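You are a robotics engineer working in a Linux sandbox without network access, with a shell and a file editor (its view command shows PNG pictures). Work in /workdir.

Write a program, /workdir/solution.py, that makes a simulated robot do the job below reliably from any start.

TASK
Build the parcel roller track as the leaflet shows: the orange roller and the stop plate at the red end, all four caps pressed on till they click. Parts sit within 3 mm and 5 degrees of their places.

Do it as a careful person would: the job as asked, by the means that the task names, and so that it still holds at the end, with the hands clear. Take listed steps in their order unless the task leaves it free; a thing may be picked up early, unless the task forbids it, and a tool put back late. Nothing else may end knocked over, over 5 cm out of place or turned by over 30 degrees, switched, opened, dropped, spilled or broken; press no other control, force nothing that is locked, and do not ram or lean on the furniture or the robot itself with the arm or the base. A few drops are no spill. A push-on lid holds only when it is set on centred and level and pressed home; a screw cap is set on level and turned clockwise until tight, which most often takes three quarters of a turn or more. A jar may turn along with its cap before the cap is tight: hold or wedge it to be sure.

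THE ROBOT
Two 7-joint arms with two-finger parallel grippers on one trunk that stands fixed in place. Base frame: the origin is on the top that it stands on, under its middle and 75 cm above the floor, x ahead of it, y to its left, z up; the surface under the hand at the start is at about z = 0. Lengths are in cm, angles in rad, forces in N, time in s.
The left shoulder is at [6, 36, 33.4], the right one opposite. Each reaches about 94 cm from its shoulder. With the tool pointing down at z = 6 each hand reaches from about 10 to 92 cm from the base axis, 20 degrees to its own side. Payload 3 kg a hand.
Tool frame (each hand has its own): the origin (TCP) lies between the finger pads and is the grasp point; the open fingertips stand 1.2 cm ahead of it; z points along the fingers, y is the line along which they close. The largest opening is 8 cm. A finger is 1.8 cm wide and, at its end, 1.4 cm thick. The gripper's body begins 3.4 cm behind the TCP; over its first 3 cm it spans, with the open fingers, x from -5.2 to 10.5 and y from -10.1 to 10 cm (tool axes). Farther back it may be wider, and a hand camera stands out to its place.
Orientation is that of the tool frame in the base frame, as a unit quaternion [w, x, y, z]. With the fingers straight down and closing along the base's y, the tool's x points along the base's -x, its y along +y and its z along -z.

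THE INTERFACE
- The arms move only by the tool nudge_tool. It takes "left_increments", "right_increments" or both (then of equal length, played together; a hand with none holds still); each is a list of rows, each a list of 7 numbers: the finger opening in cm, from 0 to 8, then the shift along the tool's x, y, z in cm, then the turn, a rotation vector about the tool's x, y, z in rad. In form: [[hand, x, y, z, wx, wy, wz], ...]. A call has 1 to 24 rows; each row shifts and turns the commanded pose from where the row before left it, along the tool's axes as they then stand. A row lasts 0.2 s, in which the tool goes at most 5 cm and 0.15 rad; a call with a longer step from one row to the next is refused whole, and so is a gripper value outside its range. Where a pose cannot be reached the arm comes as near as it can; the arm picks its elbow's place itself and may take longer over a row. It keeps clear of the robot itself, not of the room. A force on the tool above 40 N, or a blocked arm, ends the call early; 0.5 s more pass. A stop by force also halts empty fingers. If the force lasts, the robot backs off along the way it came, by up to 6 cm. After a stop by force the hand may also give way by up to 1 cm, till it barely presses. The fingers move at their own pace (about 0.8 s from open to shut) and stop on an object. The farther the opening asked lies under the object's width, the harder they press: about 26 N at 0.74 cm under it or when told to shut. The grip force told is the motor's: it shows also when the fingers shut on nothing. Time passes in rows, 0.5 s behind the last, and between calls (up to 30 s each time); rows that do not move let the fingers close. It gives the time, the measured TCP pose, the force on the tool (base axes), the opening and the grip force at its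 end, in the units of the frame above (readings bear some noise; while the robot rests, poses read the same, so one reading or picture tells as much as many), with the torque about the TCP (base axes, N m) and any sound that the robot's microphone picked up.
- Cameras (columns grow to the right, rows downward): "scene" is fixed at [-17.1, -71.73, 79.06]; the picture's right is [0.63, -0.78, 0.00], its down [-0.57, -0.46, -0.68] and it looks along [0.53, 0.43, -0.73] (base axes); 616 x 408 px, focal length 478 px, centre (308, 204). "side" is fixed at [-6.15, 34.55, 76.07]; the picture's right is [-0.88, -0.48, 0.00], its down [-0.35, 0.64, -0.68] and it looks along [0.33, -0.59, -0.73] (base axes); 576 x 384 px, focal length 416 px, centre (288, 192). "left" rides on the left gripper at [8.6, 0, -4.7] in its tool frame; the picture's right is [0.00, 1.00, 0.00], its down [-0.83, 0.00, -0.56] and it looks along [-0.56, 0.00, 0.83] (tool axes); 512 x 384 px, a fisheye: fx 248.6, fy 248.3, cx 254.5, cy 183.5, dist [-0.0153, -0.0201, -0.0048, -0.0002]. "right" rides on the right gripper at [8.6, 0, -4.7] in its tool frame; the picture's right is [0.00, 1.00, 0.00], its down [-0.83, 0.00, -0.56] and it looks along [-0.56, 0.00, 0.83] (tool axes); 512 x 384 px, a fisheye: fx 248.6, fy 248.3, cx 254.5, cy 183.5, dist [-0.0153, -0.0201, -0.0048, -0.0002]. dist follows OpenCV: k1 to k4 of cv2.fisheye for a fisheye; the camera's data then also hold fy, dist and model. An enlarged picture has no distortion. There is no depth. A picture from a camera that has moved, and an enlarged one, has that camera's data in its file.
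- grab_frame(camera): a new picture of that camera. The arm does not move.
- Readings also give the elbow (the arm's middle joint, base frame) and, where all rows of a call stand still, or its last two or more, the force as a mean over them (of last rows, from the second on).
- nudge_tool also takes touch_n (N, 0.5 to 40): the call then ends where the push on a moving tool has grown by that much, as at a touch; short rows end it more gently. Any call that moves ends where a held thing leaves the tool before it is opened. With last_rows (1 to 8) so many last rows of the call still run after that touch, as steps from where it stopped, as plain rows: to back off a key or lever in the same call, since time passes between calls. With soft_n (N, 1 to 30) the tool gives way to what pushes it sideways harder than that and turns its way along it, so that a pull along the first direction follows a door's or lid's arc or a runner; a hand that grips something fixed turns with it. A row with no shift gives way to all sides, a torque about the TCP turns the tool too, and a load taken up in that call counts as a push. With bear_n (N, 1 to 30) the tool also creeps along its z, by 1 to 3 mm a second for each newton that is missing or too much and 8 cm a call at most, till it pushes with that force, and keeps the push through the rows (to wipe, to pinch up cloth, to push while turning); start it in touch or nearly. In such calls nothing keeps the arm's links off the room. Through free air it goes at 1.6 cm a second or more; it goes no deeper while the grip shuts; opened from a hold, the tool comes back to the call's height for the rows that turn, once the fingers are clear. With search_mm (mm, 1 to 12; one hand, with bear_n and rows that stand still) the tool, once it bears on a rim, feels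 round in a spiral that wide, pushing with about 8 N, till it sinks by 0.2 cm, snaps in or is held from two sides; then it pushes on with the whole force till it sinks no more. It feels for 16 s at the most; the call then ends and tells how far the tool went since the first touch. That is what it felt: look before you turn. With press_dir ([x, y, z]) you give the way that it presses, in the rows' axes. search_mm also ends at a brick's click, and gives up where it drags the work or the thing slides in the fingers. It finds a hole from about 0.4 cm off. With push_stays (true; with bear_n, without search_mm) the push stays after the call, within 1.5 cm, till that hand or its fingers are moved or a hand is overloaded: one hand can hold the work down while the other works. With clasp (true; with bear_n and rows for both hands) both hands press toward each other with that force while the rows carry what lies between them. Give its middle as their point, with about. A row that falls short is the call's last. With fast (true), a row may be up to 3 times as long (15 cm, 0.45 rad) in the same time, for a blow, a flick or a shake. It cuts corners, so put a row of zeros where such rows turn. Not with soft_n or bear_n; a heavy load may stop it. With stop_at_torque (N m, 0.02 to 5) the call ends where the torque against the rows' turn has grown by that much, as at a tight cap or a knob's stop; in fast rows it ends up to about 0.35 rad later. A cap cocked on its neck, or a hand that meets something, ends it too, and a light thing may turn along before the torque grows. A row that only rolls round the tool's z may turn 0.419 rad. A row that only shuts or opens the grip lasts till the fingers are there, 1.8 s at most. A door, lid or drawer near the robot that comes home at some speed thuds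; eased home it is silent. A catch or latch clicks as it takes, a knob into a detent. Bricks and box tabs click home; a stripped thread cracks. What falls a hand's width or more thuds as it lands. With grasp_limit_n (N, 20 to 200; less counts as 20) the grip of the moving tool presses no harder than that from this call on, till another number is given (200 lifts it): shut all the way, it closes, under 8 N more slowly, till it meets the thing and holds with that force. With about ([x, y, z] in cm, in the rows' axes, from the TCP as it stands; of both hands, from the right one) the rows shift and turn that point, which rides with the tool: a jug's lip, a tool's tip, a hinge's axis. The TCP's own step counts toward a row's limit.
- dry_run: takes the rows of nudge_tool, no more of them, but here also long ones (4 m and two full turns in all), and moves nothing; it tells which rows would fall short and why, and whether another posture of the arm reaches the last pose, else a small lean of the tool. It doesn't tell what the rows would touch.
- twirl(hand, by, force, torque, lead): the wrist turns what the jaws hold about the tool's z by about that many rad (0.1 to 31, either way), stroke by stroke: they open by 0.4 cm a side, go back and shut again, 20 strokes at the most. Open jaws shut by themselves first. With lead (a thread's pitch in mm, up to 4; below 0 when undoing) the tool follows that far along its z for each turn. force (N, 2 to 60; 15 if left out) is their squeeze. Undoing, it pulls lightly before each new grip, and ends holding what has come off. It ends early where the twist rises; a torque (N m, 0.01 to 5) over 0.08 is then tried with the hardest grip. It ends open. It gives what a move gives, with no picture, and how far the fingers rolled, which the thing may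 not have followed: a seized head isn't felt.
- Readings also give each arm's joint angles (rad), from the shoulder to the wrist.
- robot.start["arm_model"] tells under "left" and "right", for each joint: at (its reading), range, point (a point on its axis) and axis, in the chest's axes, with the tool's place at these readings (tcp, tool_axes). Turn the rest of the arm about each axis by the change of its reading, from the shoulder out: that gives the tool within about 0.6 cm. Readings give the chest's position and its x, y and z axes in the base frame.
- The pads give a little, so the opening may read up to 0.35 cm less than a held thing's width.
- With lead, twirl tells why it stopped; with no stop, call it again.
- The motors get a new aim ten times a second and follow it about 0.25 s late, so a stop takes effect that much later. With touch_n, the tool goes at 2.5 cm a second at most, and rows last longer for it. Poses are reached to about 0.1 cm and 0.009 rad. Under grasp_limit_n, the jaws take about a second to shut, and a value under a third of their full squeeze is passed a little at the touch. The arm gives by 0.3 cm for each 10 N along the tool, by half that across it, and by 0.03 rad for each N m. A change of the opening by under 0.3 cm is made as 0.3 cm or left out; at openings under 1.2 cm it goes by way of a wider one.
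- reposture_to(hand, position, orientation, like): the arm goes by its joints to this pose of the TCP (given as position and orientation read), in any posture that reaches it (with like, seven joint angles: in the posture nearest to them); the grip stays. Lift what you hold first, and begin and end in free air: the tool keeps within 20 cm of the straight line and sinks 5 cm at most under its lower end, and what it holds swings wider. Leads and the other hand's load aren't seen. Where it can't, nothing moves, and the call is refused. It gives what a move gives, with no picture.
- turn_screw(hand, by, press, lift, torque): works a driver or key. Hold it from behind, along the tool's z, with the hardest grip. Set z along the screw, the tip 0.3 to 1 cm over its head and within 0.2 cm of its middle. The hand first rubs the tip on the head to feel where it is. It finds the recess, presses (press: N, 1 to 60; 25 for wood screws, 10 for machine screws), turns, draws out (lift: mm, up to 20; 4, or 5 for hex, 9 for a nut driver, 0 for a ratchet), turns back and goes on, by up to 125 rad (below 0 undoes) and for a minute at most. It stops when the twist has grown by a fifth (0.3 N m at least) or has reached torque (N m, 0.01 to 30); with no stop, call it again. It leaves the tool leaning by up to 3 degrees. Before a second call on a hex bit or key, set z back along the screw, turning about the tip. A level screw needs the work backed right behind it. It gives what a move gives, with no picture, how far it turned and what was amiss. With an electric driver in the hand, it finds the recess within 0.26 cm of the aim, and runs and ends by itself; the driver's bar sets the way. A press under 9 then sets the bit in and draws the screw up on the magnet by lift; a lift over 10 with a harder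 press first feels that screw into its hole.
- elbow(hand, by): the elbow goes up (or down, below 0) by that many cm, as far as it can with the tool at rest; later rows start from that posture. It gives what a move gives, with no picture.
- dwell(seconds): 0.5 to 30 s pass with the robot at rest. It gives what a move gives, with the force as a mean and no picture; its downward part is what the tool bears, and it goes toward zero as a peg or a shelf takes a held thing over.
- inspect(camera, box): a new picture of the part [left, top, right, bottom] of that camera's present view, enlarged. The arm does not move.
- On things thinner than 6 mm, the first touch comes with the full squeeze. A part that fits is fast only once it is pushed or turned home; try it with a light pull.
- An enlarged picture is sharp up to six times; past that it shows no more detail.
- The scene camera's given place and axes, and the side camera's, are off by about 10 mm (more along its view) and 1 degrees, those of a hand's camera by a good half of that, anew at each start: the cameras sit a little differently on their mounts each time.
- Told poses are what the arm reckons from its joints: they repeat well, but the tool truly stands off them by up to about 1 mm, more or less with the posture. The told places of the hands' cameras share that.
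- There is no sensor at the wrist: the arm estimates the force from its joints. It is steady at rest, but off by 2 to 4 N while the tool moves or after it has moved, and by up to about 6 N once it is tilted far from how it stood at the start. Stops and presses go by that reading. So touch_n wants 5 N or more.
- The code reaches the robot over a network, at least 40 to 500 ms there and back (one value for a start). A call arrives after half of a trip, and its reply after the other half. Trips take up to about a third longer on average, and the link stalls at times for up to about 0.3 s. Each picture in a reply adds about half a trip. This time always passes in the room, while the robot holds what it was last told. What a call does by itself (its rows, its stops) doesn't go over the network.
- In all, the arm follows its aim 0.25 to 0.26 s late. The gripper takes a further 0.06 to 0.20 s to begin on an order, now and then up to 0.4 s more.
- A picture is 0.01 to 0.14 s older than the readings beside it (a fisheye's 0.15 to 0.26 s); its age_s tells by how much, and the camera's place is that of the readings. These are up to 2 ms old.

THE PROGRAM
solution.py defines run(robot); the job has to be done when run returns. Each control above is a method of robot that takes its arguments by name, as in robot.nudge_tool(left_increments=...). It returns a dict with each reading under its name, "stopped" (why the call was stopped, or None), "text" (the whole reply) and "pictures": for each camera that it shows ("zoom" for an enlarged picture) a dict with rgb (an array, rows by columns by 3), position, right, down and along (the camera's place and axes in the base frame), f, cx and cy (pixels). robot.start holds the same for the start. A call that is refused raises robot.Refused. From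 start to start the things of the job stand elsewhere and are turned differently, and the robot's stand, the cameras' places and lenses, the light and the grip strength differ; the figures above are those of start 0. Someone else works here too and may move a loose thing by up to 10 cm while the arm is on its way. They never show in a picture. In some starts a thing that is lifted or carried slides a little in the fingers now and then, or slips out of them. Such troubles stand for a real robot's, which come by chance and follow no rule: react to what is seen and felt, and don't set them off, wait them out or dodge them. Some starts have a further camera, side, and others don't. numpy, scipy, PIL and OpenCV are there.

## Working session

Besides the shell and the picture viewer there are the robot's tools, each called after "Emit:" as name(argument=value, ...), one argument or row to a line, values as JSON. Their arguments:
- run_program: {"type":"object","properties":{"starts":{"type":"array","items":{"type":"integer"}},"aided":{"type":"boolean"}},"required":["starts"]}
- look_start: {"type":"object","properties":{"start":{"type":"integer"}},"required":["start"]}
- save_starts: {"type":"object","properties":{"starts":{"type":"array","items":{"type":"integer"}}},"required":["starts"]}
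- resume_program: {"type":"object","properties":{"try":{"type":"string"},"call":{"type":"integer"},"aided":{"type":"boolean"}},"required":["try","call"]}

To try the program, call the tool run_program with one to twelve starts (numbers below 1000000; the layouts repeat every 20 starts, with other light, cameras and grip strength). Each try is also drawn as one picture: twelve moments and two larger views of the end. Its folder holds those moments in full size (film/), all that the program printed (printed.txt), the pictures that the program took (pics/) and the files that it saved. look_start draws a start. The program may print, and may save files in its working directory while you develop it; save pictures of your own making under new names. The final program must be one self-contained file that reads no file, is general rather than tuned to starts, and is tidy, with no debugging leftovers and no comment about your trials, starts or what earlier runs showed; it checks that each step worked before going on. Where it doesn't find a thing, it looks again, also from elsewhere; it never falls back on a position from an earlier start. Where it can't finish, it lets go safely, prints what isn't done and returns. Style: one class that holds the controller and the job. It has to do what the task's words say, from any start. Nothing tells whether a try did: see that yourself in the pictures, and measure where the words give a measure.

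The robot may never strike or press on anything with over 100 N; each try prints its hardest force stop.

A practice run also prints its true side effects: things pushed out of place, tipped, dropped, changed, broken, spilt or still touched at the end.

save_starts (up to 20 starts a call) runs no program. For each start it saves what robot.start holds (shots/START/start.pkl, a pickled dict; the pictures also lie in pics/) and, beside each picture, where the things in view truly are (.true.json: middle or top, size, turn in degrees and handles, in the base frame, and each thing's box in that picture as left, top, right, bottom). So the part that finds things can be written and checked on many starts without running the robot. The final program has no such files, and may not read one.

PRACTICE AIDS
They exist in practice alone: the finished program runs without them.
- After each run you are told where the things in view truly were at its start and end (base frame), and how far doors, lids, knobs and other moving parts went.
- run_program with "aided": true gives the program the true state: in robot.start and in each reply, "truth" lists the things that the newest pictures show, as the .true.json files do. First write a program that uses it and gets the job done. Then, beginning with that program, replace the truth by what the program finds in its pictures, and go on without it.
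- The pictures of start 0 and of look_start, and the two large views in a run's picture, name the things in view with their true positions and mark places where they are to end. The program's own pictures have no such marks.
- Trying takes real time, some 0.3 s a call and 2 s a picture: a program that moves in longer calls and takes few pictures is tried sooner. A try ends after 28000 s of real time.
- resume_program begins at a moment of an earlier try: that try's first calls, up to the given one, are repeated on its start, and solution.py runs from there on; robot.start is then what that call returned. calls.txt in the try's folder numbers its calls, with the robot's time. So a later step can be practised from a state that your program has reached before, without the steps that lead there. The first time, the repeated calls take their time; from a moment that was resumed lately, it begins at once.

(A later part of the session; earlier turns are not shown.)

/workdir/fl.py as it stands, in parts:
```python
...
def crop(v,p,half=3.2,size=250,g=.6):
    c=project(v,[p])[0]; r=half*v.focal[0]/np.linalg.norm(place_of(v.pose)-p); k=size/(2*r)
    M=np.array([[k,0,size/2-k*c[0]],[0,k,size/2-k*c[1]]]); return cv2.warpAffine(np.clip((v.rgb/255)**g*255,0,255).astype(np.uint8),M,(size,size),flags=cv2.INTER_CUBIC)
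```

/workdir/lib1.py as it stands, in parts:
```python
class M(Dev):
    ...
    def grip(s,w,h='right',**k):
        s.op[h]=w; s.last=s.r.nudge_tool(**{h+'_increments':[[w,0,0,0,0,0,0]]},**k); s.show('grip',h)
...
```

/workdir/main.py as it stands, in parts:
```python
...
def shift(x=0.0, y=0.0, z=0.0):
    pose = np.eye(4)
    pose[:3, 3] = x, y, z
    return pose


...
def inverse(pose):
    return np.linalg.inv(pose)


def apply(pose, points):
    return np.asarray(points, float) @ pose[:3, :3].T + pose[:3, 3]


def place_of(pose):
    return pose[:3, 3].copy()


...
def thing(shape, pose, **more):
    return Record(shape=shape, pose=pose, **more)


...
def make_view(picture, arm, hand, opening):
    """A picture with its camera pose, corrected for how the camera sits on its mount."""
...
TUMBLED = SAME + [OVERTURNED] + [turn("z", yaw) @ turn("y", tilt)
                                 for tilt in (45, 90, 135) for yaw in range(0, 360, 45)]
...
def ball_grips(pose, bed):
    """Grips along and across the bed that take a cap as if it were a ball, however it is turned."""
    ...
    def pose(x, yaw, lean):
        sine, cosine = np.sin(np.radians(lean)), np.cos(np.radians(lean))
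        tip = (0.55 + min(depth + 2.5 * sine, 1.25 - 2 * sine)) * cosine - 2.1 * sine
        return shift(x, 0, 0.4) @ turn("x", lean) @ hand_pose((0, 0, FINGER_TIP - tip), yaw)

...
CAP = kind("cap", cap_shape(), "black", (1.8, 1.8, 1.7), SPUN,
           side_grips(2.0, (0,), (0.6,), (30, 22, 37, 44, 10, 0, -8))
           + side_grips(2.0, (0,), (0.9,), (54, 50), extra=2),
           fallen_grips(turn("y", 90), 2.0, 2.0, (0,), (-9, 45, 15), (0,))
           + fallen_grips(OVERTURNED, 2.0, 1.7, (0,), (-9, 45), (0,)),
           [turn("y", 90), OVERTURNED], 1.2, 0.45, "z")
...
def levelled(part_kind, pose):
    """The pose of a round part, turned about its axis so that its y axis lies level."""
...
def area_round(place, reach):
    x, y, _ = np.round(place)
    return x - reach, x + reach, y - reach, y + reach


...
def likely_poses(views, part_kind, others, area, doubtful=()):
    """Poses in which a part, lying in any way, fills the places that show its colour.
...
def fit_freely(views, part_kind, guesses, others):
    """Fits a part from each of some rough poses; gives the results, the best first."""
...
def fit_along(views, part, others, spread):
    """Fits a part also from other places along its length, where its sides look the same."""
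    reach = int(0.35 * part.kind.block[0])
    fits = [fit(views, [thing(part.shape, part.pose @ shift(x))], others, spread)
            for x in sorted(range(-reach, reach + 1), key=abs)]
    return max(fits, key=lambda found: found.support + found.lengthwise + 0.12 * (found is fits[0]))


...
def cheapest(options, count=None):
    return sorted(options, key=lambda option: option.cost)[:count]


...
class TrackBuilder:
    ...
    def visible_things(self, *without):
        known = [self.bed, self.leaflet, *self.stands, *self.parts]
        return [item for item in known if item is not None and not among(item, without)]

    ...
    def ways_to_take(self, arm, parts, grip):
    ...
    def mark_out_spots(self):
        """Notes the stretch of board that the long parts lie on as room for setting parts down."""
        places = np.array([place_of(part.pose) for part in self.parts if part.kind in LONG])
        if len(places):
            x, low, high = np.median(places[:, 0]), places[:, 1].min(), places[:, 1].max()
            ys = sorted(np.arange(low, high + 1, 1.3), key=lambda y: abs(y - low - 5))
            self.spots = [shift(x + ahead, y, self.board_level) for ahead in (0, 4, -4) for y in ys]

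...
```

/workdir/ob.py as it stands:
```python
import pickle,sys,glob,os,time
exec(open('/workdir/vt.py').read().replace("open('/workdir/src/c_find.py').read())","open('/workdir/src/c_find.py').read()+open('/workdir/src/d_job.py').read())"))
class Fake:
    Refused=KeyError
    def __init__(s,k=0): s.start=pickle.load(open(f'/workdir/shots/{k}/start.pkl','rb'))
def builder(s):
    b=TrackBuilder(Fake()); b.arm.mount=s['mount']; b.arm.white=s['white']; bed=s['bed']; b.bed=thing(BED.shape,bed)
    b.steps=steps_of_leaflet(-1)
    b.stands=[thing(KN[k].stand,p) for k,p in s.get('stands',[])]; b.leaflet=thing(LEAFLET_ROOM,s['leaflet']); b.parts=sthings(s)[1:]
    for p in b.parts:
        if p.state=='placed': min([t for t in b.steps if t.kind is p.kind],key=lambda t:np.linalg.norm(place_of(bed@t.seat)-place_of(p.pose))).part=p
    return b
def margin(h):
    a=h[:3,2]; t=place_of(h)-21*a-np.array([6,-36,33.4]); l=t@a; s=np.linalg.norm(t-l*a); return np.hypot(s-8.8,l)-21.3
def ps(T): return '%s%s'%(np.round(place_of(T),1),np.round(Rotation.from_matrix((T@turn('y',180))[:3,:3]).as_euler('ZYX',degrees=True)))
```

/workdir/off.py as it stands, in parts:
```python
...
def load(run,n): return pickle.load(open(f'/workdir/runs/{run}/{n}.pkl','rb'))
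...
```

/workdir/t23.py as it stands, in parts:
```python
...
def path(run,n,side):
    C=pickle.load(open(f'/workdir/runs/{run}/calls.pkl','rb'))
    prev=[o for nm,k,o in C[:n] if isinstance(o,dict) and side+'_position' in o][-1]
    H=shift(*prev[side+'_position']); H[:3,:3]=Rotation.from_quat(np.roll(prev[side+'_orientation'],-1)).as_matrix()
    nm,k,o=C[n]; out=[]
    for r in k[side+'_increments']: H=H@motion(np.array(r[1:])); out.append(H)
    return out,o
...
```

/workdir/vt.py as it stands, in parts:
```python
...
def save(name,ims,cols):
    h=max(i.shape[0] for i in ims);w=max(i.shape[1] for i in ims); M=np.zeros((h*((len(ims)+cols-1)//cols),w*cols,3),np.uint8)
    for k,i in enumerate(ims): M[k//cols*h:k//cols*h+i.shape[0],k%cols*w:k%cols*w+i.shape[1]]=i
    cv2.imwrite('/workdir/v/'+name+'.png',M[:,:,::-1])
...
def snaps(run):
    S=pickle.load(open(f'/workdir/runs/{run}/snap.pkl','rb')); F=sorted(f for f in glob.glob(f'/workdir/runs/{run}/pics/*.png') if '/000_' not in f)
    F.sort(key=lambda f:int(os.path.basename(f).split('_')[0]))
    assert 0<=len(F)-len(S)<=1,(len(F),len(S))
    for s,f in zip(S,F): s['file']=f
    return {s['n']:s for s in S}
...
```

Emit:
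run_program(
  starts=[86,107],
)

```text
start 86: the program ran to its end; ended at 945 s after 625 calls; force stops 0; side effects: none; picture: runs/049_start86/film.png
truly, at the start (base frame, cm): slotted rail middle [29.8, -4.0, 2.0], turned 0.0 degrees; yellow guide bar middle [34.5, 6.7, 1.7], turned 178.0 degrees; slotted rail middle [38.0, 1.1, 2.0], turned -176.0 degrees; yellow guide bar middle [28.7, 15.5, 1.7], turned 12.0 degrees; blue roller middle [22.4, -45.6, 2.1], turned -90.0 degrees; blue roller middle [22.4, -58.6, 2.1], turned -90.0 degrees; blue roller middle [37.2, -45.6, 2.1], turned -90.0 degrees; blue roller middle [37.2, -52.1, 2.1], turned -90.0 degrees; orange brake roller middle [22.4, -52.1, 2.1], turned -90.0 degrees; red stop plate middle [40.3, -13.5, 3.9], turned 0.0 degrees; green ramp middle [39.2, -33.0, 2.2], turned 0.0 degrees; push cap middle [34.8, -10.0, 1.5], turned -90.0 degrees; push cap middle [36.4, -15.9, 1.5], turned -11.0 degrees; push cap middle [34.8, -32.5, 1.5], turned -90.0 degrees; push cap middle [34.8, -38.0, 1.5], turned -90.0 degrees; track leaflet middle [55.2, -24.0, 13.3], turned -90.0 degrees
truly, at the end (base frame, cm): slotted rail middle [17.7, -24.0, 2.8], turned 90.0 degrees; yellow guide bar middle [29.5, -23.9, 5.3], turned 90.0 degrees; slotted rail middle [29.5, -24.0, 2.8], turned 90.0 degrees; yellow guide bar middle [17.8, -24.0, 5.3], turned 90.0 degrees; blue roller middle [23.6, -15.4, 3.3], turned -90.0 degrees; blue roller middle [23.7, -19.8, 3.3], turned -90.0 degrees; blue roller middle [23.6, -24.1, 3.3], turned -90.0 degrees; blue roller middle [23.6, -28.3, 3.3], turned -90.0 degrees; orange brake roller middle [23.6, -32.7, 3.3], turned -90.0 degrees; red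 stop plate middle [23.7, -35.6, 4.5], turned -90.0 degrees; green ramp middle [23.6, -11.3, 3.0], turned -90.0 degrees; push cap middle [17.8, -37.4, 7.3], turned 179.0 degrees; push cap middle [17.8, -10.6, 7.3], turned 78.0 degrees; push cap middle [29.4, -37.4, 7.3], turned -130.0 degrees; push cap middle [29.4, -10.6, 7.3], turned 0.0 degrees; washcloth middle [23.0, -79.8, 2.2], its own corners [[21.9, -84.6, 0.3], [29.1, -75.8, 0.3], [19.6, -77.7, 3.9], [13.7, -86.8, 0.3]], 28% lying open
done 15 /15 travel #445 the part slipped in the fingers;

start 107: the program ran to its end; ended at 1010 s after 672 calls; force stops 0; side effects: none; picture: runs/049_start107/film.png
truly, at the start (base frame, cm): slotted rail middle [29.8, -4.0, 2.0], turned 0.0 degrees; yellow guide bar middle [29.8, 6.4, 1.7], turned 0.0 degrees; slotted rail middle [29.8, 1.2, 2.0], turned 0.0 degrees; yellow guide bar middle [29.8, 11.6, 1.7], turned 0.0 degrees; blue roller middle [22.4, -45.6, 2.1], turned -90.0 degrees; blue roller middle [22.4, -58.6, 2.1], turned -90.0 degrees; blue roller middle [37.2, -45.6, 2.1], turned -90.0 degrees; blue roller middle [37.2, -52.1, 2.1], turned -90.0 degrees; orange brake roller middle [22.4, -52.1, 2.1], turned -90.0 degrees; red stop plate middle [40.3, -13.5, 3.9], turned 0.0 degrees; green ramp middle [41.6, -27.9, 2.2], turned 6.0 degrees; push cap middle [37.5, -9.7, 1.5], turned 93.0 degrees; push cap middle [36.0, -19.3, 1.5], turned -54.0 degrees; push cap middle [34.8, -32.5, 1.5], turned -90.0 degrees; push cap middle [34.8, -38.0, 1.5], turned -90.0 degrees; track leaflet middle [55.2, -24.0, 13.3], turned -90.0 degrees
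truly, at the end (base frame, cm): slotted rail middle [17.7, -24.0, 2.8], turned -90.0 degrees; yellow guide bar middle [17.8, -24.0, 5.3], turned 90.0 degrees; slotted rail middle [29.4, -24.0, 2.8], turned -90.0 degrees; yellow guide bar middle [29.5, -24.0, 5.3], turned -90.0 degrees; blue roller middle [23.6, -15.4, 3.3], turned -90.0 degrees; blue roller middle [23.6, -19.8, 3.3], turned -90.0 degrees; blue roller middle [23.6, -28.3, 3.3], turned -90.0 degrees; blue roller middle [23.6, -24.1, 3.3], turned -90.0 degrees; orange brake roller middle [23.6, -32.7, 3.3], turned -90.0 degrees; red stop plate middle [23.6, -35.6, 4.5], turned -90.0 degrees; green ramp middle [23.5, -11.3, 3.0], turned -90.0 degrees; push cap middle [29.4, -10.6, 7.3], turned 140.0 degrees; push cap middle [17.8, -10.6, 7.3], turned 17.0 degrees; push cap middle [29.4, -37.4, 7.3], turned -120.0 degrees; push cap middle [17.8, -37.4, 7.3], turned -49.0 degrees; washcloth middle [23.0, -79.8, 2.2], its own corners [[21.9, -84.6, 0.3], [29.1, -75.8, 0.3], [19.6, -77.7, 3.9], [13.7, -86.8, 0.3]], 28% lying open
done 15 /15 close_on #599 the part is not between the fingers;
```

```bash
cd /workdir && cp old/final_048.py solution.py && cat fl.py | head -30; sed -n 520,680p runs/048_start86/calls.txt | awk '{printf "%s:%s:%s ", $1,$2,substr($4,1,3)}'; echo; ls runs/048_start86/pics | grep png | tr '\n' ' ' | cut -c1000-; cat runs/048_start86/pics/645_zoom.json | head -c 700
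```

```text
exec(open('/workdir/ob.py').read())
def groups(run):
    S=snaps(run); L=[s for s in S.values()]; G=[]
    calls=pickle.load(open(f'/workdir/runs/{run}/calls.pkl','rb'))
    for i,s in enumerate(L):
        if s['why']=='close_up' and not any(st=='held' for _,_,st in s['parts']):
            if G and s['n']-G[-1][-1]['n']<9 and L[i-1] is G[-1][-1] and len(G[-1])<3: G[-1].append(s)
            else: G.append([s])
    return S,G
def crop(v,p,half=3.2,size=250,g=.6):
    c=project(v,[p])[0]; r=half*v.focal[0]/np.linalg.norm(place_of(v.pose)-p); k=size/(2*r)
    M=np.array([[k,0,size/2-k*c[0]],[0,k,size/2-k*c[1]]]); return cv2.warpAffine(np.clip((v.rgb/255)**g*255,0,255).astype(np.uint8),M,(size,size),flags=cv2.INTER_CUBIC)
520:798.7:nud 521:800.0:dwe 522:800.3:ins 523:800.8:ins 524:801.4:ins 525:803.6:nud 526:804.8:nud 527:807.4:nud 528:809.0:nud 529:810.5:nud 530:812.6:nud 531:813.9:dwe 532:814.2:ins 533:814.6:dry 534:816.4:nud 535:817.6:dwe 536:817.8:ins 537:818.4:dry 538:823.5:nud 539:825.0:elb 540:828.4:dry 541:828.9:dry 542:832.0:nud 543:833.2:dwe 544:833.5:ins 545:835.6:nud 546:838.6:nud 547:839.9:nud 548:841.9:nud 549:842.5:dry 550:844.7:nud 551:845.6:nud 552:846.6:nud 553:847.9:nud 554:850.5:nud 555:850.8:dry 556:855.8:nud 557:856.9:elb 558:857.2:dry 559:860.3:nud 560:861.5:dwe 561:861.8:gra 562:862.2:dry 563:865.2:nud 564:866.5:dwe 565:866.7:gra 566:867.2:dry 567:870.1:nud 568:871.4:dwe 569:871.6:gra 570:875.5:dry 571:879.3:nud 572:880.8:elb 573:881.2:dry 574:881.6:dry 575:886.9:nud 576:888.2:dwe 577:888.5:ins 578:889.1:dry 579:889.6:dry 580:894.9:nud 581:896.2:dwe 582:896.5:ins 583:896.9:dry 584:897.2:dry 585:899.4:nud 586:900.6:dwe 587:900.9:ins 588:912.4:dry 589:912.6:dry 590:915.4:nud 591:916.6:dwe 592:917.0:ins 593:919.1:nud 594:921.8:nud 595:923.0:nud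 596:924.1:nud 597:925.0:nud 598:926.0:nud 599:928.1:nud 600:930.7:nud 601:930.9:dry 602:936.0:nud 603:937.1:elb 604:937.4:dry 605:940.4:nud 606:941.8:dwe 607:942.1:gra 608:942.5:dry 609:945.5:nud 610:946.7:dwe 611:947.0:gra 612:947.4:dry 613:950.4:nud 614:951.6:dwe 615:951.9:gra 616:955.5:dry 617:959.2:nud 618:960.8:elb 619:961.3:dry 620:961.7:dry 621:967.1:nud 622:968.3:dwe 623:968.6:ins 624:969.2:dry 625:969.7:dry 626:975.1:nud 627:976.4:dwe 628:976.6:ins 629:977.1:dry 630:977.4:dry 631:979.5:nud 632:980.8:dwe 633:981.0:ins 634:989.4:dry 635:989.7:dry 636:992.7:nud 637:994.0:dwe 638:994.2:ins 639:996.3:nud 640:999.1:nud 641:1000.2:nud 642:1002.2:nud 643:1002.6:dry 644:1007.4:nud 645:1008.6:dwe 646:1008.9:ins 647:1009.3:ins 648:1011.4:nud 649:1014.6:nud 650:1015.7:nud 651:1017.9:nud 652:1018.2:dry 653:1023.3:nud 654:1024.9:elb 655:1025.2:dry 656:1027.3:nud 657:1028.6:dwe 658:1028.8:gra 659:1029.3:dry 660:1032.2:nud 661:1033.5:dwe 662:1033.7:gra 663:1034.1:dry 664:1037.1:nud 665:1038.3:dwe 666:1038.6:gra 667:1042.0:dry 668:1045.7:nud 669:1047.1:elb 670:1047.5:dry 671:1047.9:dry 672:1052.5:nud 673:1053.7:dwe 674:1054.0:ins 675:1054.4:dry 676:1054.7:dry 677:1057.7:nud 678:1058.9:dwe 679:1059.2:ins 680:1059.7:dry 
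oom.png 318_zoom.png 322_zoom.png 323_zoom.png 324_zoom.png 329_zoom.png 333_zoom.png 338_zoom.png 347_zoom.png 348_zoom.png 349_zoom.png 354_zoom.png 355_zoom.png 356_zoom.png 360_zoom.png 365_zoom.png 370_zoom.png 379_zoom.png 380_zoom.png 381_zoom.png 385_zoom.png 386_zoom.png 387_zoom.png 391_zoom.png 395_zoom.png 406_zoom.png 414_zoom.png 415_zoom.png 416_zoom.png 422_zoom.png 423_zoom.png 424_zoom.png 429_zoom.png 433_zoom.png 442_zoom.png 450_zoom.png 451_zoom.png 452_zoom.png 456_zoom.png 457_zoom.png 458_zoom.png 464_zoom.png 468_zoom.png 498_zoom.png 507_zoom.png 508_zoom.png 509_zoom.png 520_zoom.png 524_zoom.png 533_zoom.png 541_zoom.png 542_zoom.png 543_zoom.png 552_zoom.png 556_zoom.png 564_zoom.png 573_zoom.png 574_zoom.png 575_zoom.png 583_zoom.png 587_zoom.png 595_zoom.png 613_right.png 617_right.png 621_right.png 630_zoom.png 635_zoom.png 640_zoom.png 645_zoom.png 661_right.png 665_right.png 669_right.png 677_zoom.png 682_zoom.png 687_zoom.png 693_zoom.png 701_zoom.png 702_zoom.png 713_right.png 717_right.png 721_right.png 730_zoom.png 735_zoom.png 740_zoom.png 746_zoom.png 756_right.png 760_right.png 764_right.png 772_zoom.png 777_zoom.png 782_zoom.png 787_zoom.png 796_zoom.png 797_zoom.png 808_right.png 812_right.png 816_right.png 824_zoom.png 830_zoom.png 835_zoom.png 840_zoom.png 848_zoom.png 849_zoom.png 850_zoom.png 858_zoom.png 862_zoom.png 866_right.png 871_right.png 875_right.png 
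{"position": [26.48, -30.02, 14.51], "right": [-0.0254, 0.9891, -0.1451], "down": [0.8776, 0.0916, 0.4707], "along": [0.4787, -0.1154, -0.8704], "f": 236.6, "cx": 251.6, "cy": 312.6, "age_s": 0.234}
```

```bash
cd /workdir && cat > mont.py <<'E'
import sys,json,cv2,numpy as np
run=sys.argv[1]; ims=[]
import glob
for n in sys.argv[2:]:
    f=glob.glob(f'runs/{run}/pics/{int(n):03d}_*.png')[0]; im=cv2.imread(f); j=json.load(open(f[:-3]+'json'))
    im=np.uint8((im/255.)**.7*255); k=min(420/im.shape[1],420/im.shape[0]); im=cv2.resize(im,None,fx=k,fy=k,interpolation=cv2.INTER_AREA)
    c=np.zeros((420,420,3),np.uint8); c[:im.shape[0],:im.shape[1]]=im
    cv2.putText(c,f"{n} {j['position']}",(4,14),0,.45,(0,255,255),1); ims.append(c)
while len(ims)%3: ims.append(ims[0]*0)
cv2.imwrite('v/a.png',np.vstack([np.hstack(ims[i:i+3]) for i in range(0,len(ims),3)]))
E
python mont.py 048_start86 595 635 645 677 687 693
```

```text
(no output)
```

View /workdir/v/a.png

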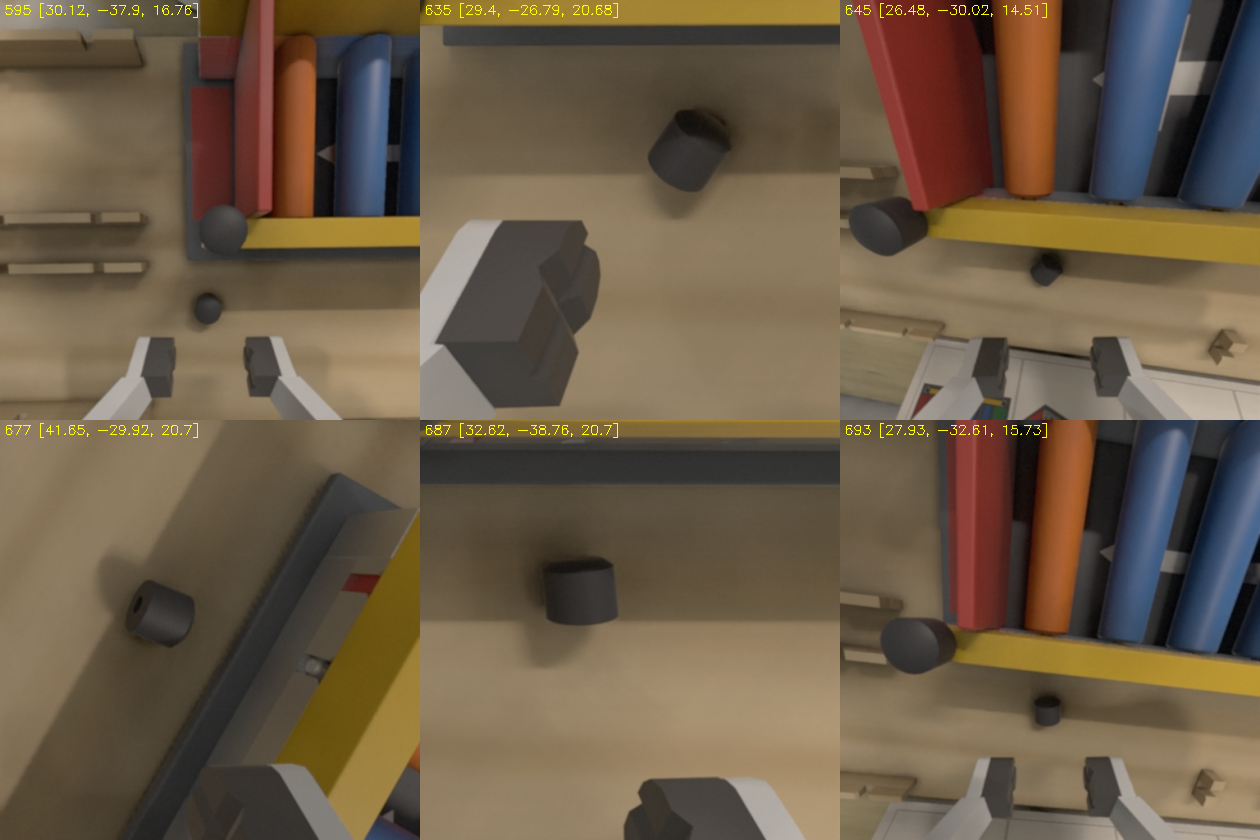

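```bash
cd /workdir && cat > probe.py <<'E'
def run(robot):
    print(robot.start["text"][:1500])
E
cp probe.py solution.py
```

```text
(no output)
```

Emit:
resume_program(
  try="048_start86",
  call=596,
)

```text
start 86: the program ran to its end; ended at 924 s after 0 calls; force stops 1, the hardest at 98 N; side effects: track cap3 is still touched; picture: runs/050_start86/film.png
truly, at the start (base frame, cm): slotted rail middle [29.8, -4.0, 2.0], turned 0.0 degrees; yellow guide bar middle [34.5, 6.7, 1.7], turned 178.0 degrees; slotted rail middle [38.0, 1.1, 2.0], turned -176.0 degrees; yellow guide bar middle [28.7, 15.5, 1.7], turned 12.0 degrees; blue roller middle [22.4, -45.6, 2.1], turned -90.0 degrees; blue roller middle [22.4, -58.6, 2.1], turned -90.0 degrees; blue roller middle [37.2, -45.6, 2.1], turned -90.0 degrees; blue roller middle [37.2, -52.1, 2.1], turned -90.0 degrees; orange brake roller middle [22.4, -52.1, 2.1], turned -90.0 degrees; red stop plate middle [40.3, -13.5, 3.9], turned 0.0 degrees; green ramp middle [39.2, -33.0, 2.2], turned 0.0 degrees; push cap middle [34.8, -10.0, 1.5], turned -90.0 degrees; push cap middle [36.4, -15.9, 1.5], turned -11.0 degrees; push cap middle [34.8, -32.5, 1.5], turned -90.0 degrees; push cap middle [34.8, -38.0, 1.5], turned -90.0 degrees; track leaflet middle [55.2, -24.0, 13.3], turned -90.0 degrees
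truly, at the end (base frame, cm): slotted rail middle [17.8, -24.1, 2.8], turned 90.0 degrees; yellow guide bar middle [29.5, -23.9, 5.3], turned 90.0 degrees; slotted rail middle [29.5, -24.0, 2.8], turned 90.0 degrees; yellow guide bar middle [17.8, -24.0, 5.3], turned 90.0 degrees; blue roller middle [23.6, -15.4, 3.3], turned -90.0 degrees; blue roller middle [23.6, -19.7, 3.3], turned -90.0 degrees; blue roller middle [23.6, -24.1, 3.3], turned -90.0 degrees; blue roller middle [23.6, -28.4, 3.3], turned -90.0 degrees; orange brake roller middle [23.6, -32.7, 3.3], turned -90.0 degrees; red stop plate middle [23.6, -35.6, 4.5], turned -90.0 degrees; green ramp middle [23.6, -11.4, 3.0], turned -90.0 degrees; push cap middle [17.8, -37.4, 7.3], turned -177.0 degrees; push cap middle [17.8, -10.6, 7.3], turned 78.0 degrees; push cap middle [29.4, -37.4, 7.3], turned -130.0 degrees; push cap middle [34.2, -31.8, 1.6], turned 82.0 degrees; track board middle [29.8, -24.0, 1.3], turned -90.0 degrees
clock: 924.1
left_position: [27.92, 65.89, 36.11]
left_orientation: [-0.119, -0.379, 0.916, -0.05]
left_contact_force: [-1.1, -0.9, -1.3]
left_torque: [0.18, -0.1, -0.09]
left_opening: 7.99
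left_grip_force: 0.0
left_joint angles: [0.017, -0.606, -0.798, 2.354, -0.379, 1.518, 0.23]
left_elbow: [-7.1, 42.1, 62.69]
right_position: [34.65, -31.58, 3.71]
right_orientation: [-0.048, -0.002, 0.997, -0.068]
right_contact_force: [-4.3, 0.1, 19.5]
right_torque: [-0.37, 0.16, -0.17]
right_opening: 0.0
right_grip_force: 24.1
right_joint angles: [-2.248, -0.199, 2.524, 2.948, 0.068, 0.162, 0.204]
right_elbow: [17.79, -29.0, 63.09]
right joints allow a turn about the tool's z of: [2.618, -4.189]
chest position: [0.01, 0.01, 33.41]
chest axes: [[1.0, 0.0, 0.0002], [0.0, 1.0, -0.0002], [-0.0002, 0.0002, 1.0]]
stops so far: 1, the hardest at 98 N
stopped in row 2 (right hand): the force on the tool passed its limit at 98 N (the readings are from after the stop); the commanded pose is now the measured one
```

```bash
cd /workdir && cat > solution.py <<'E'
import numpy as np
from scipy.spatial.transform import Rotation as R
def show(r):
    print(r['clock'],r['right_position'],r['right_orientation'],r['right_contact_force'],r['right_opening'],r['right_joint angles'],r['right_elbow'],r['stopped'])
def run(robot):
    r=robot.start; show(r); print(r['text'][-300:])
    M=R.from_quat(np.roll(r['right_orientation'],-1)).as_matrix()
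    print(robot.dry_run(right_increments=[[0,*map(float,M[2]*0.5),0,0,0]]*5)['text'])
    robot.inspect(camera='right',box=[176,120,336,280])
    for k in range(4):
        r=robot.nudge_tool(right_increments=[[0,*map(float,M[2]*0.3),0,0,0],[0]*7],touch_n=17); show(r)
        robot.inspect(camera='right',box=[176,120,336,280])
E
python - <<'E'
import pickle
s=pickle.load(open('/workdir/shots/0/start.pkl','rb')); print(s['arm_model']['right']['range'])
E
for r in runs/047_start* runs/049_start* runs/043_start*; do python - $r <<'E'
import sys,pickle,numpy as np
C=pickle.load(open(sys.argv[1]+'/calls.pkl','rb'))
J=np.array([o['right_joint angles']+o['left_joint angles'] for n,k,o in C if not isinstance(o,str) and 'right_joint angles' in o])
print(sys.argv[1],'elbow calls',sum(n=='elbow' for n,k,o in C),'R j3 range',J[:,2].min(),J[:,2].max(),'calls |j3|>1.5:',(abs(J[:,2])>1.5).sum(),' L j3',J[:,9].min(),J[:,9].max())
E
done
```

```text
[[-2.86234, 2.86234], [-1.72788, 1.72788], [-2.86234, 2.86234], [0.10472, 3.03687], [-2.86234, 2.86234], [-0.57596, 3.12414], [-3.64774, 2.07694]]
runs/047_start57 elbow calls 0 R j3 range -0.389 0.976 calls |j3|>1.5: 0  L j3 -0.784 0.297
runs/047_start67 elbow calls 0 R j3 range -0.546 0.901 calls |j3|>1.5: 0  L j3 -0.785 0.311
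runs/047_start68 elbow calls 0 R j3 range -0.543 1.005 calls |j3|>1.5: 0  L j3 -0.822 0.255
runs/047_start69 elbow calls 0 R j3 range -0.454 0.956 calls |j3|>1.5: 0  L j3 -0.819 0.26
runs/047_start70 elbow calls 7 R j3 range -0.229 2.417 calls |j3|>1.5: 75  L j3 -0.794 0.284
runs/047_start71 elbow calls 0 R j3 range -0.578 0.606 calls |j3|>1.5: 0  L j3 -0.775 0.326
runs/047_start72 elbow calls 0 R j3 range -0.291 2.353 calls |j3|>1.5: 6  L j3 -0.82 0.257
runs/047_start73 elbow calls 2 R j3 range -0.408 2.304 calls |j3|>1.5: 37  L j3 -0.829 0.237
runs/047_start74 elbow calls 2 R j3 range -0.291 1.075 calls |j3|>1.5: 0  L j3 -0.815 1.337
runs/047_start75 elbow calls 4 R j3 range -0.269 2.471 calls |j3|>1.5: 58  L j3 -0.813 0.248
runs/047_start76 elbow calls 12 R j3 range -0.241 2.815 calls |j3|>1.5: 165  L j3 -0.815 0.265
runs/047_start77 elbow calls 7 R j3 range -0.218 2.538 calls |j3|>1.5: 62  L j3 -0.791 0.305
runs/049_start107 elbow calls 10 R j3 range -0.251 2.616 calls |j3|>1.5: 127  L j3 -0.838 0.234
runs/049_start86 elbow calls 1 R j3 range -0.387 1.299 calls |j3|>1.5: 0  L j3 -0.806 0.255
runs/043_start55 elbow calls 0 R j3 range -0.377 0.77 calls |j3|>1.5: 0  L j3 -0.82 0.246
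runs/043_start56 elbow calls 5 R j3 range -0.305 2.356 calls |j3|>1.5: 53  L j3 -0.763 0.354
runs/043_start57 elbow calls 1 R j3 range -1.864 0.962 calls |j3|>1.5: 2  L j3 -0.782 0.298
runs/043_start58 elbow calls 11 R j3 range -0.248 2.829 calls |j3|>1.5: 121  L j3 -0.841 0.227
runs/043_start59 elbow calls 0 R j3 range -0.449 0.963 calls |j3|>1.5: 0  L j3 -0.829 0.251
runs/043_start60 elbow calls 0 R j3 range -0.468 0.723 calls |j3|>1.5: 0  L j3 -0.822 0.257
runs/043_start61 elbow calls 1 R j3 range -0.326 1.332 calls |j3|>1.5: 0  L j3 -0.812 0.255
runs/043_start62 elbow calls 0 R j3 range -0.808 0.414 calls |j3|>1.5: 0  L j3 -0.812 0.244
runs/043_start63 elbow calls 0 R j3 range -0.337 1.127 calls |j3|>1.5: 0  L j3 -0.801 0.274
runs/043_start64 elbow calls 1 R j3 range -0.431 1.169 calls |j3|>1.5: 0  L j3 -0.801 0.271
runs/043_start65 elbow calls 6 R j3 range -0.319 2.724 calls |j3|>1.5: 56  L j3 -0.794 0.297
runs/043_start66 elbow calls 4 R j3 range -0.246 2.316 calls |j3|>1.5: 45  L j3 -0.82 0.257
```

Emit:
resume_program(
  try="048_start86",
  call=595,
)

```text
start 86: the program ran to its end; ended at 930 s after 10 calls; force stops 0; side effects: none; picture: runs/051_start86/film.png
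truly, at the start (base frame, cm): slotted rail middle [29.8, -4.0, 2.0], turned 0.0 degrees; yellow guide bar middle [34.5, 6.7, 1.7], turned 178.0 degrees; slotted rail middle [38.0, 1.1, 2.0], turned -176.0 degrees; yellow guide bar middle [28.7, 15.5, 1.7], turned 12.0 degrees; blue roller middle [22.4, -45.6, 2.1], turned -90.0 degrees; blue roller middle [22.4, -58.6, 2.1], turned -90.0 degrees; blue roller middle [37.2, -45.6, 2.1], turned -90.0 degrees; blue roller middle [37.2, -52.1, 2.1], turned -90.0 degrees; orange brake roller middle [22.4, -52.1, 2.1], turned -90.0 degrees; red stop plate middle [40.3, -13.5, 3.9], turned 0.0 degrees; green ramp middle [39.2, -33.0, 2.2], turned 0.0 degrees; push cap middle [34.8, -10.0, 1.5], turned -90.0 degrees; push cap middle [36.4, -15.9, 1.5], turned -11.0 degrees; push cap middle [34.8, -32.5, 1.5], turned -90.0 degrees; push cap middle [34.8, -38.0, 1.5], turned -90.0 degrees; track leaflet middle [55.2, -24.0, 13.3], turned -90.0 degrees
truly, at the end (base frame, cm): slotted rail middle [17.8, -24.1, 2.8], turned 90.0 degrees; yellow guide bar middle [29.5, -23.9, 5.3], turned 90.0 degrees; slotted rail middle [29.5, -24.0, 2.8], turned 90.0 degrees; yellow guide bar middle [17.8, -24.0, 5.3], turned 90.0 degrees; blue roller middle [23.6, -15.4, 3.3], turned -90.0 degrees; blue roller middle [23.6, -19.7, 3.3], turned -90.0 degrees; blue roller middle [23.6, -24.1, 3.3], turned -90.0 degrees; blue roller middle [23.6, -28.4, 3.3], turned -90.0 degrees; orange brake roller middle [23.6, -32.7, 3.3], turned -90.0 degrees; red stop plate middle [23.6, -35.6, 4.5], turned -90.0 degrees; green ramp middle [23.6, -11.4, 3.0], turned -90.0 degrees; push cap middle [17.8, -37.4, 7.3], turned -177.0 degrees; push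 cap middle [17.8, -10.6, 7.3], turned 78.0 degrees; push cap middle [29.4, -37.4, 7.3], turned -130.0 degrees; push cap middle [34.3, -31.9, 1.6], turned 74.0 degrees; track board middle [29.8, -24.0, 1.3], turned -90.0 degrees
923.0 [34.6, -31.58, 3.21] [-0.049, -0.003, 0.996, -0.069] [-0.8, 0.5, 8.4] 1.99 [-2.29, -0.22, 2.576, 2.943, 0.094, 0.145, 0.187] [18.4, -28.61, 62.72] None
grip_force: 33.8
right_joint angles: [-2.29, -0.22, 2.576, 2.943, 0.094, 0.145, 0.187]
right_elbow: [18.4, -28.61, 62.72]
right joints allow a turn about the tool's z of: [2.618, -4.189]
chest position: [0.01, -0.0, 33.41]
chest axes: [[1.0, 0.0, 0.0001], [0.0, 1.0, -0.0001], [-0.0001, 0.0001, 1.0]]
every row is in reach
924.9 [34.82, -31.48, 3.73] [-0.046, -0.003, 0.997, -0.067] [-0.7, 0.3, 2.8] 0.0 [-2.248, -0.201, 2.524, 2.944, 0.068, 0.161, 0.204] [17.79, -29.0, 63.01] stopped in row 2 (right hand): the held thing left the tool; the commanded pose is now the measured one
926.4 [34.79, -31.5, 3.97] [-0.047, -0.003, 0.997, -0.067] [1.2, 0.7, 0.6] 0.0 [-2.22, -0.188, 2.491, 2.948, 0.049, 0.171, 0.216] [17.41, -29.18, 63.21] None
928.0 [34.78, -31.52, 4.34] [-0.046, -0.003, 0.997, -0.067] [0.4, 0.7, 0.2] 0.0 [-2.187, -0.173, 2.447, 2.951, 0.019, 0.183, 0.236] [17.01, -29.51, 63.51] None
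929.6 [34.73, -31.45, 4.58] [-0.046, -0.003, 0.997, -0.067] [-0.4, 0.8, -1.2] 0.0 [-2.155, -0.159, 2.41, 2.955, -0.009, 0.192, 0.257] [16.69, -29.79, 63.61] None
```

```bash
cd /workdir && cp old/final_048.py solution.py && cat ob.py vt.py | head -70
```

```text
import pickle,sys,glob,os,time
exec(open('/workdir/vt.py').read().replace("open('/workdir/src/c_find.py').read())","open('/workdir/src/c_find.py').read()+open('/workdir/src/d_job.py').read())"))
class Fake:
    Refused=KeyError
    def __init__(s,k=0): s.start=pickle.load(open(f'/workdir/shots/{k}/start.pkl','rb'))
def builder(s):
    b=TrackBuilder(Fake()); b.arm.mount=s['mount']; b.arm.white=s['white']; bed=s['bed']; b.bed=thing(BED.shape,bed)
    b.steps=steps_of_leaflet(-1)
    b.stands=[thing(KN[k].stand,p) for k,p in s.get('stands',[])]; b.leaflet=thing(LEAFLET_ROOM,s['leaflet']); b.parts=sthings(s)[1:]
    for p in b.parts:
        if p.state=='placed': min([t for t in b.steps if t.kind is p.kind],key=lambda t:np.linalg.norm(place_of(bed@t.seat)-place_of(p.pose))).part=p
    return b
def margin(h):
    a=h[:3,2]; t=place_of(h)-21*a-np.array([6,-36,33.4]); l=t@a; s=np.linalg.norm(t-l*a); return np.hypot(s-8.8,l)-21.3
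def ps(T): return '%s%s'%(np.round(place_of(T),1),np.round(Rotation.from_matrix((T@turn('y',180))[:3,:3]).as_euler('ZYX',degrees=True)))
import pickle,glob,os,sys,time
exec(open('/workdir/src/a_geo.py').read()+open('/workdir/src/b_vis.py').read()+open('/workdir/src/c_find.py').read())
np.set_printoptions(precision=3,suppress=True,linewidth=200)
def ld(run,n,mount=np.eye(4),white=None,op=8):
    p=pickle.load(open(f'/workdir/runs/{run}/{n}.pkl','rb')); H=np.eye(4); H[:3,3],H[:3,:3]=p['right_pose']
    return make_view(p,H,op,mount,white)
def tr(run,n): return pickle.load(open(f'/workdir/runs/{run}/{n}.truth','rb'))
def show(view,bodies,others=(),sc=1,col=(255,0,255),gam=.7):
    im=cv2.resize(np.clip((view.rgb/255)**gam*255,0,255).astype(np.uint8),None,fx=sc,fy=sc,interpolation=cv2.INTER_CUBIC)
    for b in bodies:
        e=visible_edges(view,[b],[o for o in others if o is not b],5000)
        for u,v in (e.pixels+.5)*sc-.5: im[int(round(v)),int(round(u))]=col
    return im
def save(name,ims,cols):
    h=max(i.shape[0] for i in ims);w=max(i.shape[1] for i in ims); M=np.zeros((h*((len(ims)+cols-1)//cols),w*cols,3),np.uint8)
    for k,i in enumerate(ims): M[k//cols*h:k//cols*h+i.shape[0],k%cols*w:k%cols*w+i.shape[1]]=i
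    cv2.imwrite('/workdir/v/'+name+'.png',M[:,:,::-1])
RUNS=['012_start%d'%i for i in (2,3,4,5,7,8,9,10,11,12)]+['011_start1']
BP=shift(23.6,-24,1.4)@turn('z',-90)
import json
from PIL import Image
def lp(n,run='015_start0'):
    p=json.load(open(f'/workdir/runs/{run}/pics/{n}.json')); p['rgb']=np.array(Image.open(f'/workdir/runs/{run}/pics/{n}.png').convert('RGB')); return p
KN={k.name:k for k in (RAIL,BAR,BLUE_ROLLER,ORANGE_ROLLER,PLATE,RAMP,CAP)}
def snaps(run):
    S=pickle.load(open(f'/workdir/runs/{run}/snap.pkl','rb')); F=sorted(f for f in glob.glob(f'/workdir/runs/{run}/pics/*.png') if '/000_' not in f)
    F.sort(key=lambda f:int(os.path.basename(f).split('_')[0]))
    assert 0<=len(F)-len(S)<=1,(len(F),len(S))
    for s,f in zip(S,F): s['file']=f
    return {s['n']:s for s in S}
def sv(s,mount=None):
    p=dict(s['pic']); p['rgb']=np.array(Image.open(s['file']).convert('RGB')); return make_view(p,Record(mount=s['mount'] if mount is None else mount,white=s['white'],offset=s.get('offset',np.eye(4))),s['hand'],s['opening'])
def sthings(s):
    T=[thing(KN[k].shape,p,kind=KN[k],state=st,stray=False) for k,p,st in s['parts']]
    return [thing(BED.shape,s['bed'],kind=BED,state='bed')]+T
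```

```bash
cd /workdir && cat > t86.py <<'E'
exec(open('/workdir/fl.py').read())
S=snaps('049_start86'); last=[s for s in S.values() if s['side']=='right'][-1]
b=builder(last); arm=b.right
def view(n,op=8.0):
    f=glob.glob(f'runs/048_start86/pics/{n:03d}_*.png')[0]; p=lp(os.path.basename(f)[:-4],'048_start86')
    v=make_view(p,arm,np.eye(4),op); hand=v.told@inverse(arm.camera)
    return make_view(p,arm,hand,op),hand
caps=[p for p in b.parts if p.kind is CAP]; print([place_of(c.pose) for c in caps])
gone=min(caps,key=lambda c:np.linalg.norm(place_of(c.pose)-(29.5,-10.6,7.3))); b.parts=[p for p in b.parts if p is not gone]
others=b.visible_things()+b.room
if __name__=='__main__':
  for ns in ((630,635,640),(677,682,687),(730,735,740),(772,777,782)):
    near=[view(n)[0] for n in ns]
    rough=likely_poses(near,CAP,others,area_round((35,-30,1),14))[0]
    guesses=likely_poses(near,CAP,others,area_round(place_of(rough),5))[:12]
    guesses+=[shift(*place_of(pose))@way for pose in guesses[:1] for way in TUMBLED]
    F=fit_freely(near,CAP,guesses,others)
    for f in F: print(ns,place_of(f.pose),'axis',f.pose[:3,2],round(f.support,2),f.merit)
    part=thing(CAP.shape,levelled(CAP,F[0].pose),kind=CAP,stray=True)
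    if ns[0]==630:
        ims=[crop(v,place_of(part.pose)) for v in near]; P=part; NEAR=near
  for n in (645,693,746,787): print(n,ps(view(n)[1]))
  b.parts.append(P); b.mark_out_spots()
  for name,grips in (('grips',CAP.grips),('spare',CAP.spare_grips),('ball',ball_grips(P.pose,b.bed.pose))):
    takes=cheapest(way for a,g in product(b.arms,grips) for way in b.ways_to_take(a,[P],g))
    for w in takes[:6]: print(name,w.arm.side,round(w.cost,1),ps(w.hand),'tip z',round(apply(w.hand,(0,0,1.2))[2],2),'pitch',w.grip.pitch)
E
python t86.py
```

```text
[array([ 29.566, -37.31 ,   7.289]), array([ 29.545, -10.51 ,   7.218]), array([ 17.845, -10.519,   7.241]), array([ 17.866, -37.319,   7.313])]
(630, 635, 640) [ 34.347 -31.74    1.693] axis [-0.81   0.584  0.058] 0.69 117
(630, 635, 640) [ 34.343 -31.743   1.688] axis [-0.809  0.584  0.06 ] 0.69 114
(630, 635, 640) [ 34.348 -31.74    1.689] axis [-0.81   0.584  0.058] 0.67 107
(677, 682, 687) [ 34.384 -31.843   1.701] axis [-0.992 -0.118  0.041] 0.69 142
(677, 682, 687) [ 34.384 -31.841   1.701] axis [-0.993 -0.114  0.041] 0.69 142
(677, 682, 687) [ 34.384 -31.842   1.703] axis [-0.993 -0.115  0.04 ] 0.68 138Traceback (most recent call last):
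  File "/workdir/t86.py", line 14, in <module>
    rough=likely_poses(near,CAP,others,area_round((35,-30,1),14))[0]
          ~~~~~~~~~~~~~~~~~~~~~~~~~~~~~~~~~~~~~~~~~~~~~~~~~~~~~~~^^^
IndexError: list index out of range
```

```bash
cd /workdir && sed -i 's/for ns in ((630,635,640),(677,682,687),(730,735,740),(772,777,782))/for ns in ((630,635,640),)/' t86.py && cat >> t86.py <<'E'
  v,h=view(645,3.7)
  found=fit_along([v],P,b.visible_things(P),(0.3,0.3,0.04,0.003,0.003,0.02)); print('pick fit',place_of(found.pose),found.support)
  save('a',[cv2.resize(show(v,[P],[],1),(500,500)) for v in NEAR],3)
E
python t86.py
```

```text
[array([ 29.566, -37.31 ,   7.289]), array([ 29.545, -10.51 ,   7.218]), array([ 17.845, -10.519,   7.241]), array([ 17.866, -37.319,   7.313])]
(630, 635, 640) [ 34.347 -31.74    1.693] axis [-0.81   0.584  0.058] 0.69 117
(630, 635, 640) [ 34.343 -31.743   1.688] axis [-0.809  0.584  0.06 ] 0.69 114
(630, 635, 640) [ 34.348 -31.74    1.689] axis [-0.81   0.584  0.058] 0.67 107
645 [ 34.6 -30.5   9. ][ 1.  6. -8.]
693 [ 34.6 -31.7   8.6][ 7. 18.  0.]
746 [32.4  1.2  8.7][-180.   40.   -0.]
787 [24.9 -0.7  8.5][-17.  -4.  -1.]
ball left 1.3 [ 34.3 -31.7   2.5][-180.   -0.    0.] tip z 1.29 pitch 0
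ball left 1.5 [ 34.3 -31.7   2.7][-180.   -0.    0.] tip z 1.49 pitch 0
ball left 1.9 [ 34.3 -31.7   2.9][-180.   -0.    0.] tip z 1.69 pitch 0
ball right 1.9 [ 34.4 -31.7   2.5][ 0. 20.  0.] tip z 1.35 pitch 20
ball right 2.0 [ 34.4 -31.7   2.7][ 0. 20.  0.] tip z 1.55 pitch 20
ball right 2.2 [ 34.4 -31.7   2.9][ 0. 20.  0.] tip z 1.75 pitch 20
pick fit [ 34.314 -31.718   1.674] 0.875
```

```bash
cd /workdir && cat > exp.py <<'E'
import numpy as np
from scipy.spatial.transform import Rotation as R
JAW,LIM=%s
def show(r):
    print(r['clock'],r['right_position'],r['right_contact_force'],r['right_opening'],r['right_grip_force'],r['stopped'])
def run(robot):
    r=robot.start; show(r)
    M=R.from_quat(np.roll(r['right_orientation'],-1)).as_matrix()
    o={'grasp_limit_n':LIM} if LIM else {}
    show(robot.nudge_tool(right_increments=[[JAW,0,0,0,0,0,0]],**o))
    show(robot.nudge_tool(right_increments=[[JAW,*map(float,M[2]*0.5),0,0,0]]*5+[[JAW]+[0]*6],touch_n=17))
E
python -c "open('solution.py','w').write(open('exp.py').read()%'0,20')"
```

```text
(no output)
```

Emit:
resume_program(
  try="048_start86",
  call=594,
)

```text
start 86: the program ran to its end; ended at 926 s after 2 calls; force stops 0; side effects: track cap3 is still touched; picture: runs/052_start86/film.png
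truly, at the start (base frame, cm): slotted rail middle [29.8, -4.0, 2.0], turned 0.0 degrees; yellow guide bar middle [34.5, 6.7, 1.7], turned 178.0 degrees; slotted rail middle [38.0, 1.1, 2.0], turned -176.0 degrees; yellow guide bar middle [28.7, 15.5, 1.7], turned 12.0 degrees; blue roller middle [22.4, -45.6, 2.1], turned -90.0 degrees; blue roller middle [22.4, -58.6, 2.1], turned -90.0 degrees; blue roller middle [37.2, -45.6, 2.1], turned -90.0 degrees; blue roller middle [37.2, -52.1, 2.1], turned -90.0 degrees; orange brake roller middle [22.4, -52.1, 2.1], turned -90.0 degrees; red stop plate middle [40.3, -13.5, 3.9], turned 0.0 degrees; green ramp middle [39.2, -33.0, 2.2], turned 0.0 degrees; push cap middle [34.8, -10.0, 1.5], turned -90.0 degrees; push cap middle [36.4, -15.9, 1.5], turned -11.0 degrees; push cap middle [34.8, -32.5, 1.5], turned -90.0 degrees; push cap middle [34.8, -38.0, 1.5], turned -90.0 degrees; track leaflet middle [55.2, -24.0, 13.3], turned -90.0 degrees
truly, at the end (base frame, cm): slotted rail middle [17.7, -24.1, 2.8], turned 90.0 degrees; yellow guide bar middle [29.5, -23.9, 5.3], turned 90.0 degrees; slotted rail middle [29.5, -24.0, 2.8], turned 90.0 degrees; yellow guide bar middle [17.8, -24.0, 5.3], turned 90.0 degrees; blue roller middle [23.6, -15.4, 3.3], turned -90.0 degrees; blue roller middle [23.6, -19.7, 3.3], turned -90.0 degrees; blue roller middle [23.6, -24.1, 3.3], turned -90.0 degrees; blue roller middle [23.6, -28.4, 3.3], turned -90.0 degrees; orange brake roller middle [23.6, -32.7, 3.3], turned -90.0 degrees; red stop plate middle [23.6, -35.6, 4.5], turned -90.0 degrees; green ramp middle [23.6, -11.4, 3.0], turned -90.0 degrees; push cap middle [17.8, -37.4, 7.3], turned -177.0 degrees; push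 cap middle [17.8, -10.6, 7.3], turned 78.0 degrees; push cap middle [29.4, -37.4, 7.3], turned -130.0 degrees; push cap middle [34.2, -31.8, 4.1], turned 49.0 degrees; track board middle [29.8, -24.0, 1.3], turned -90.0 degrees
921.8 [34.5, -31.65, 2.95] [-0.1, 1.1, 1.0] 3.74 0.0 None
923.6 [34.5, -31.6, 3.03] [-0.7, -1.1, 2.4] 2.21 18.3 None
925.5 [34.59, -31.66, 5.49] [-0.1, 0.5, -1.1] 2.21 18.4 None
```

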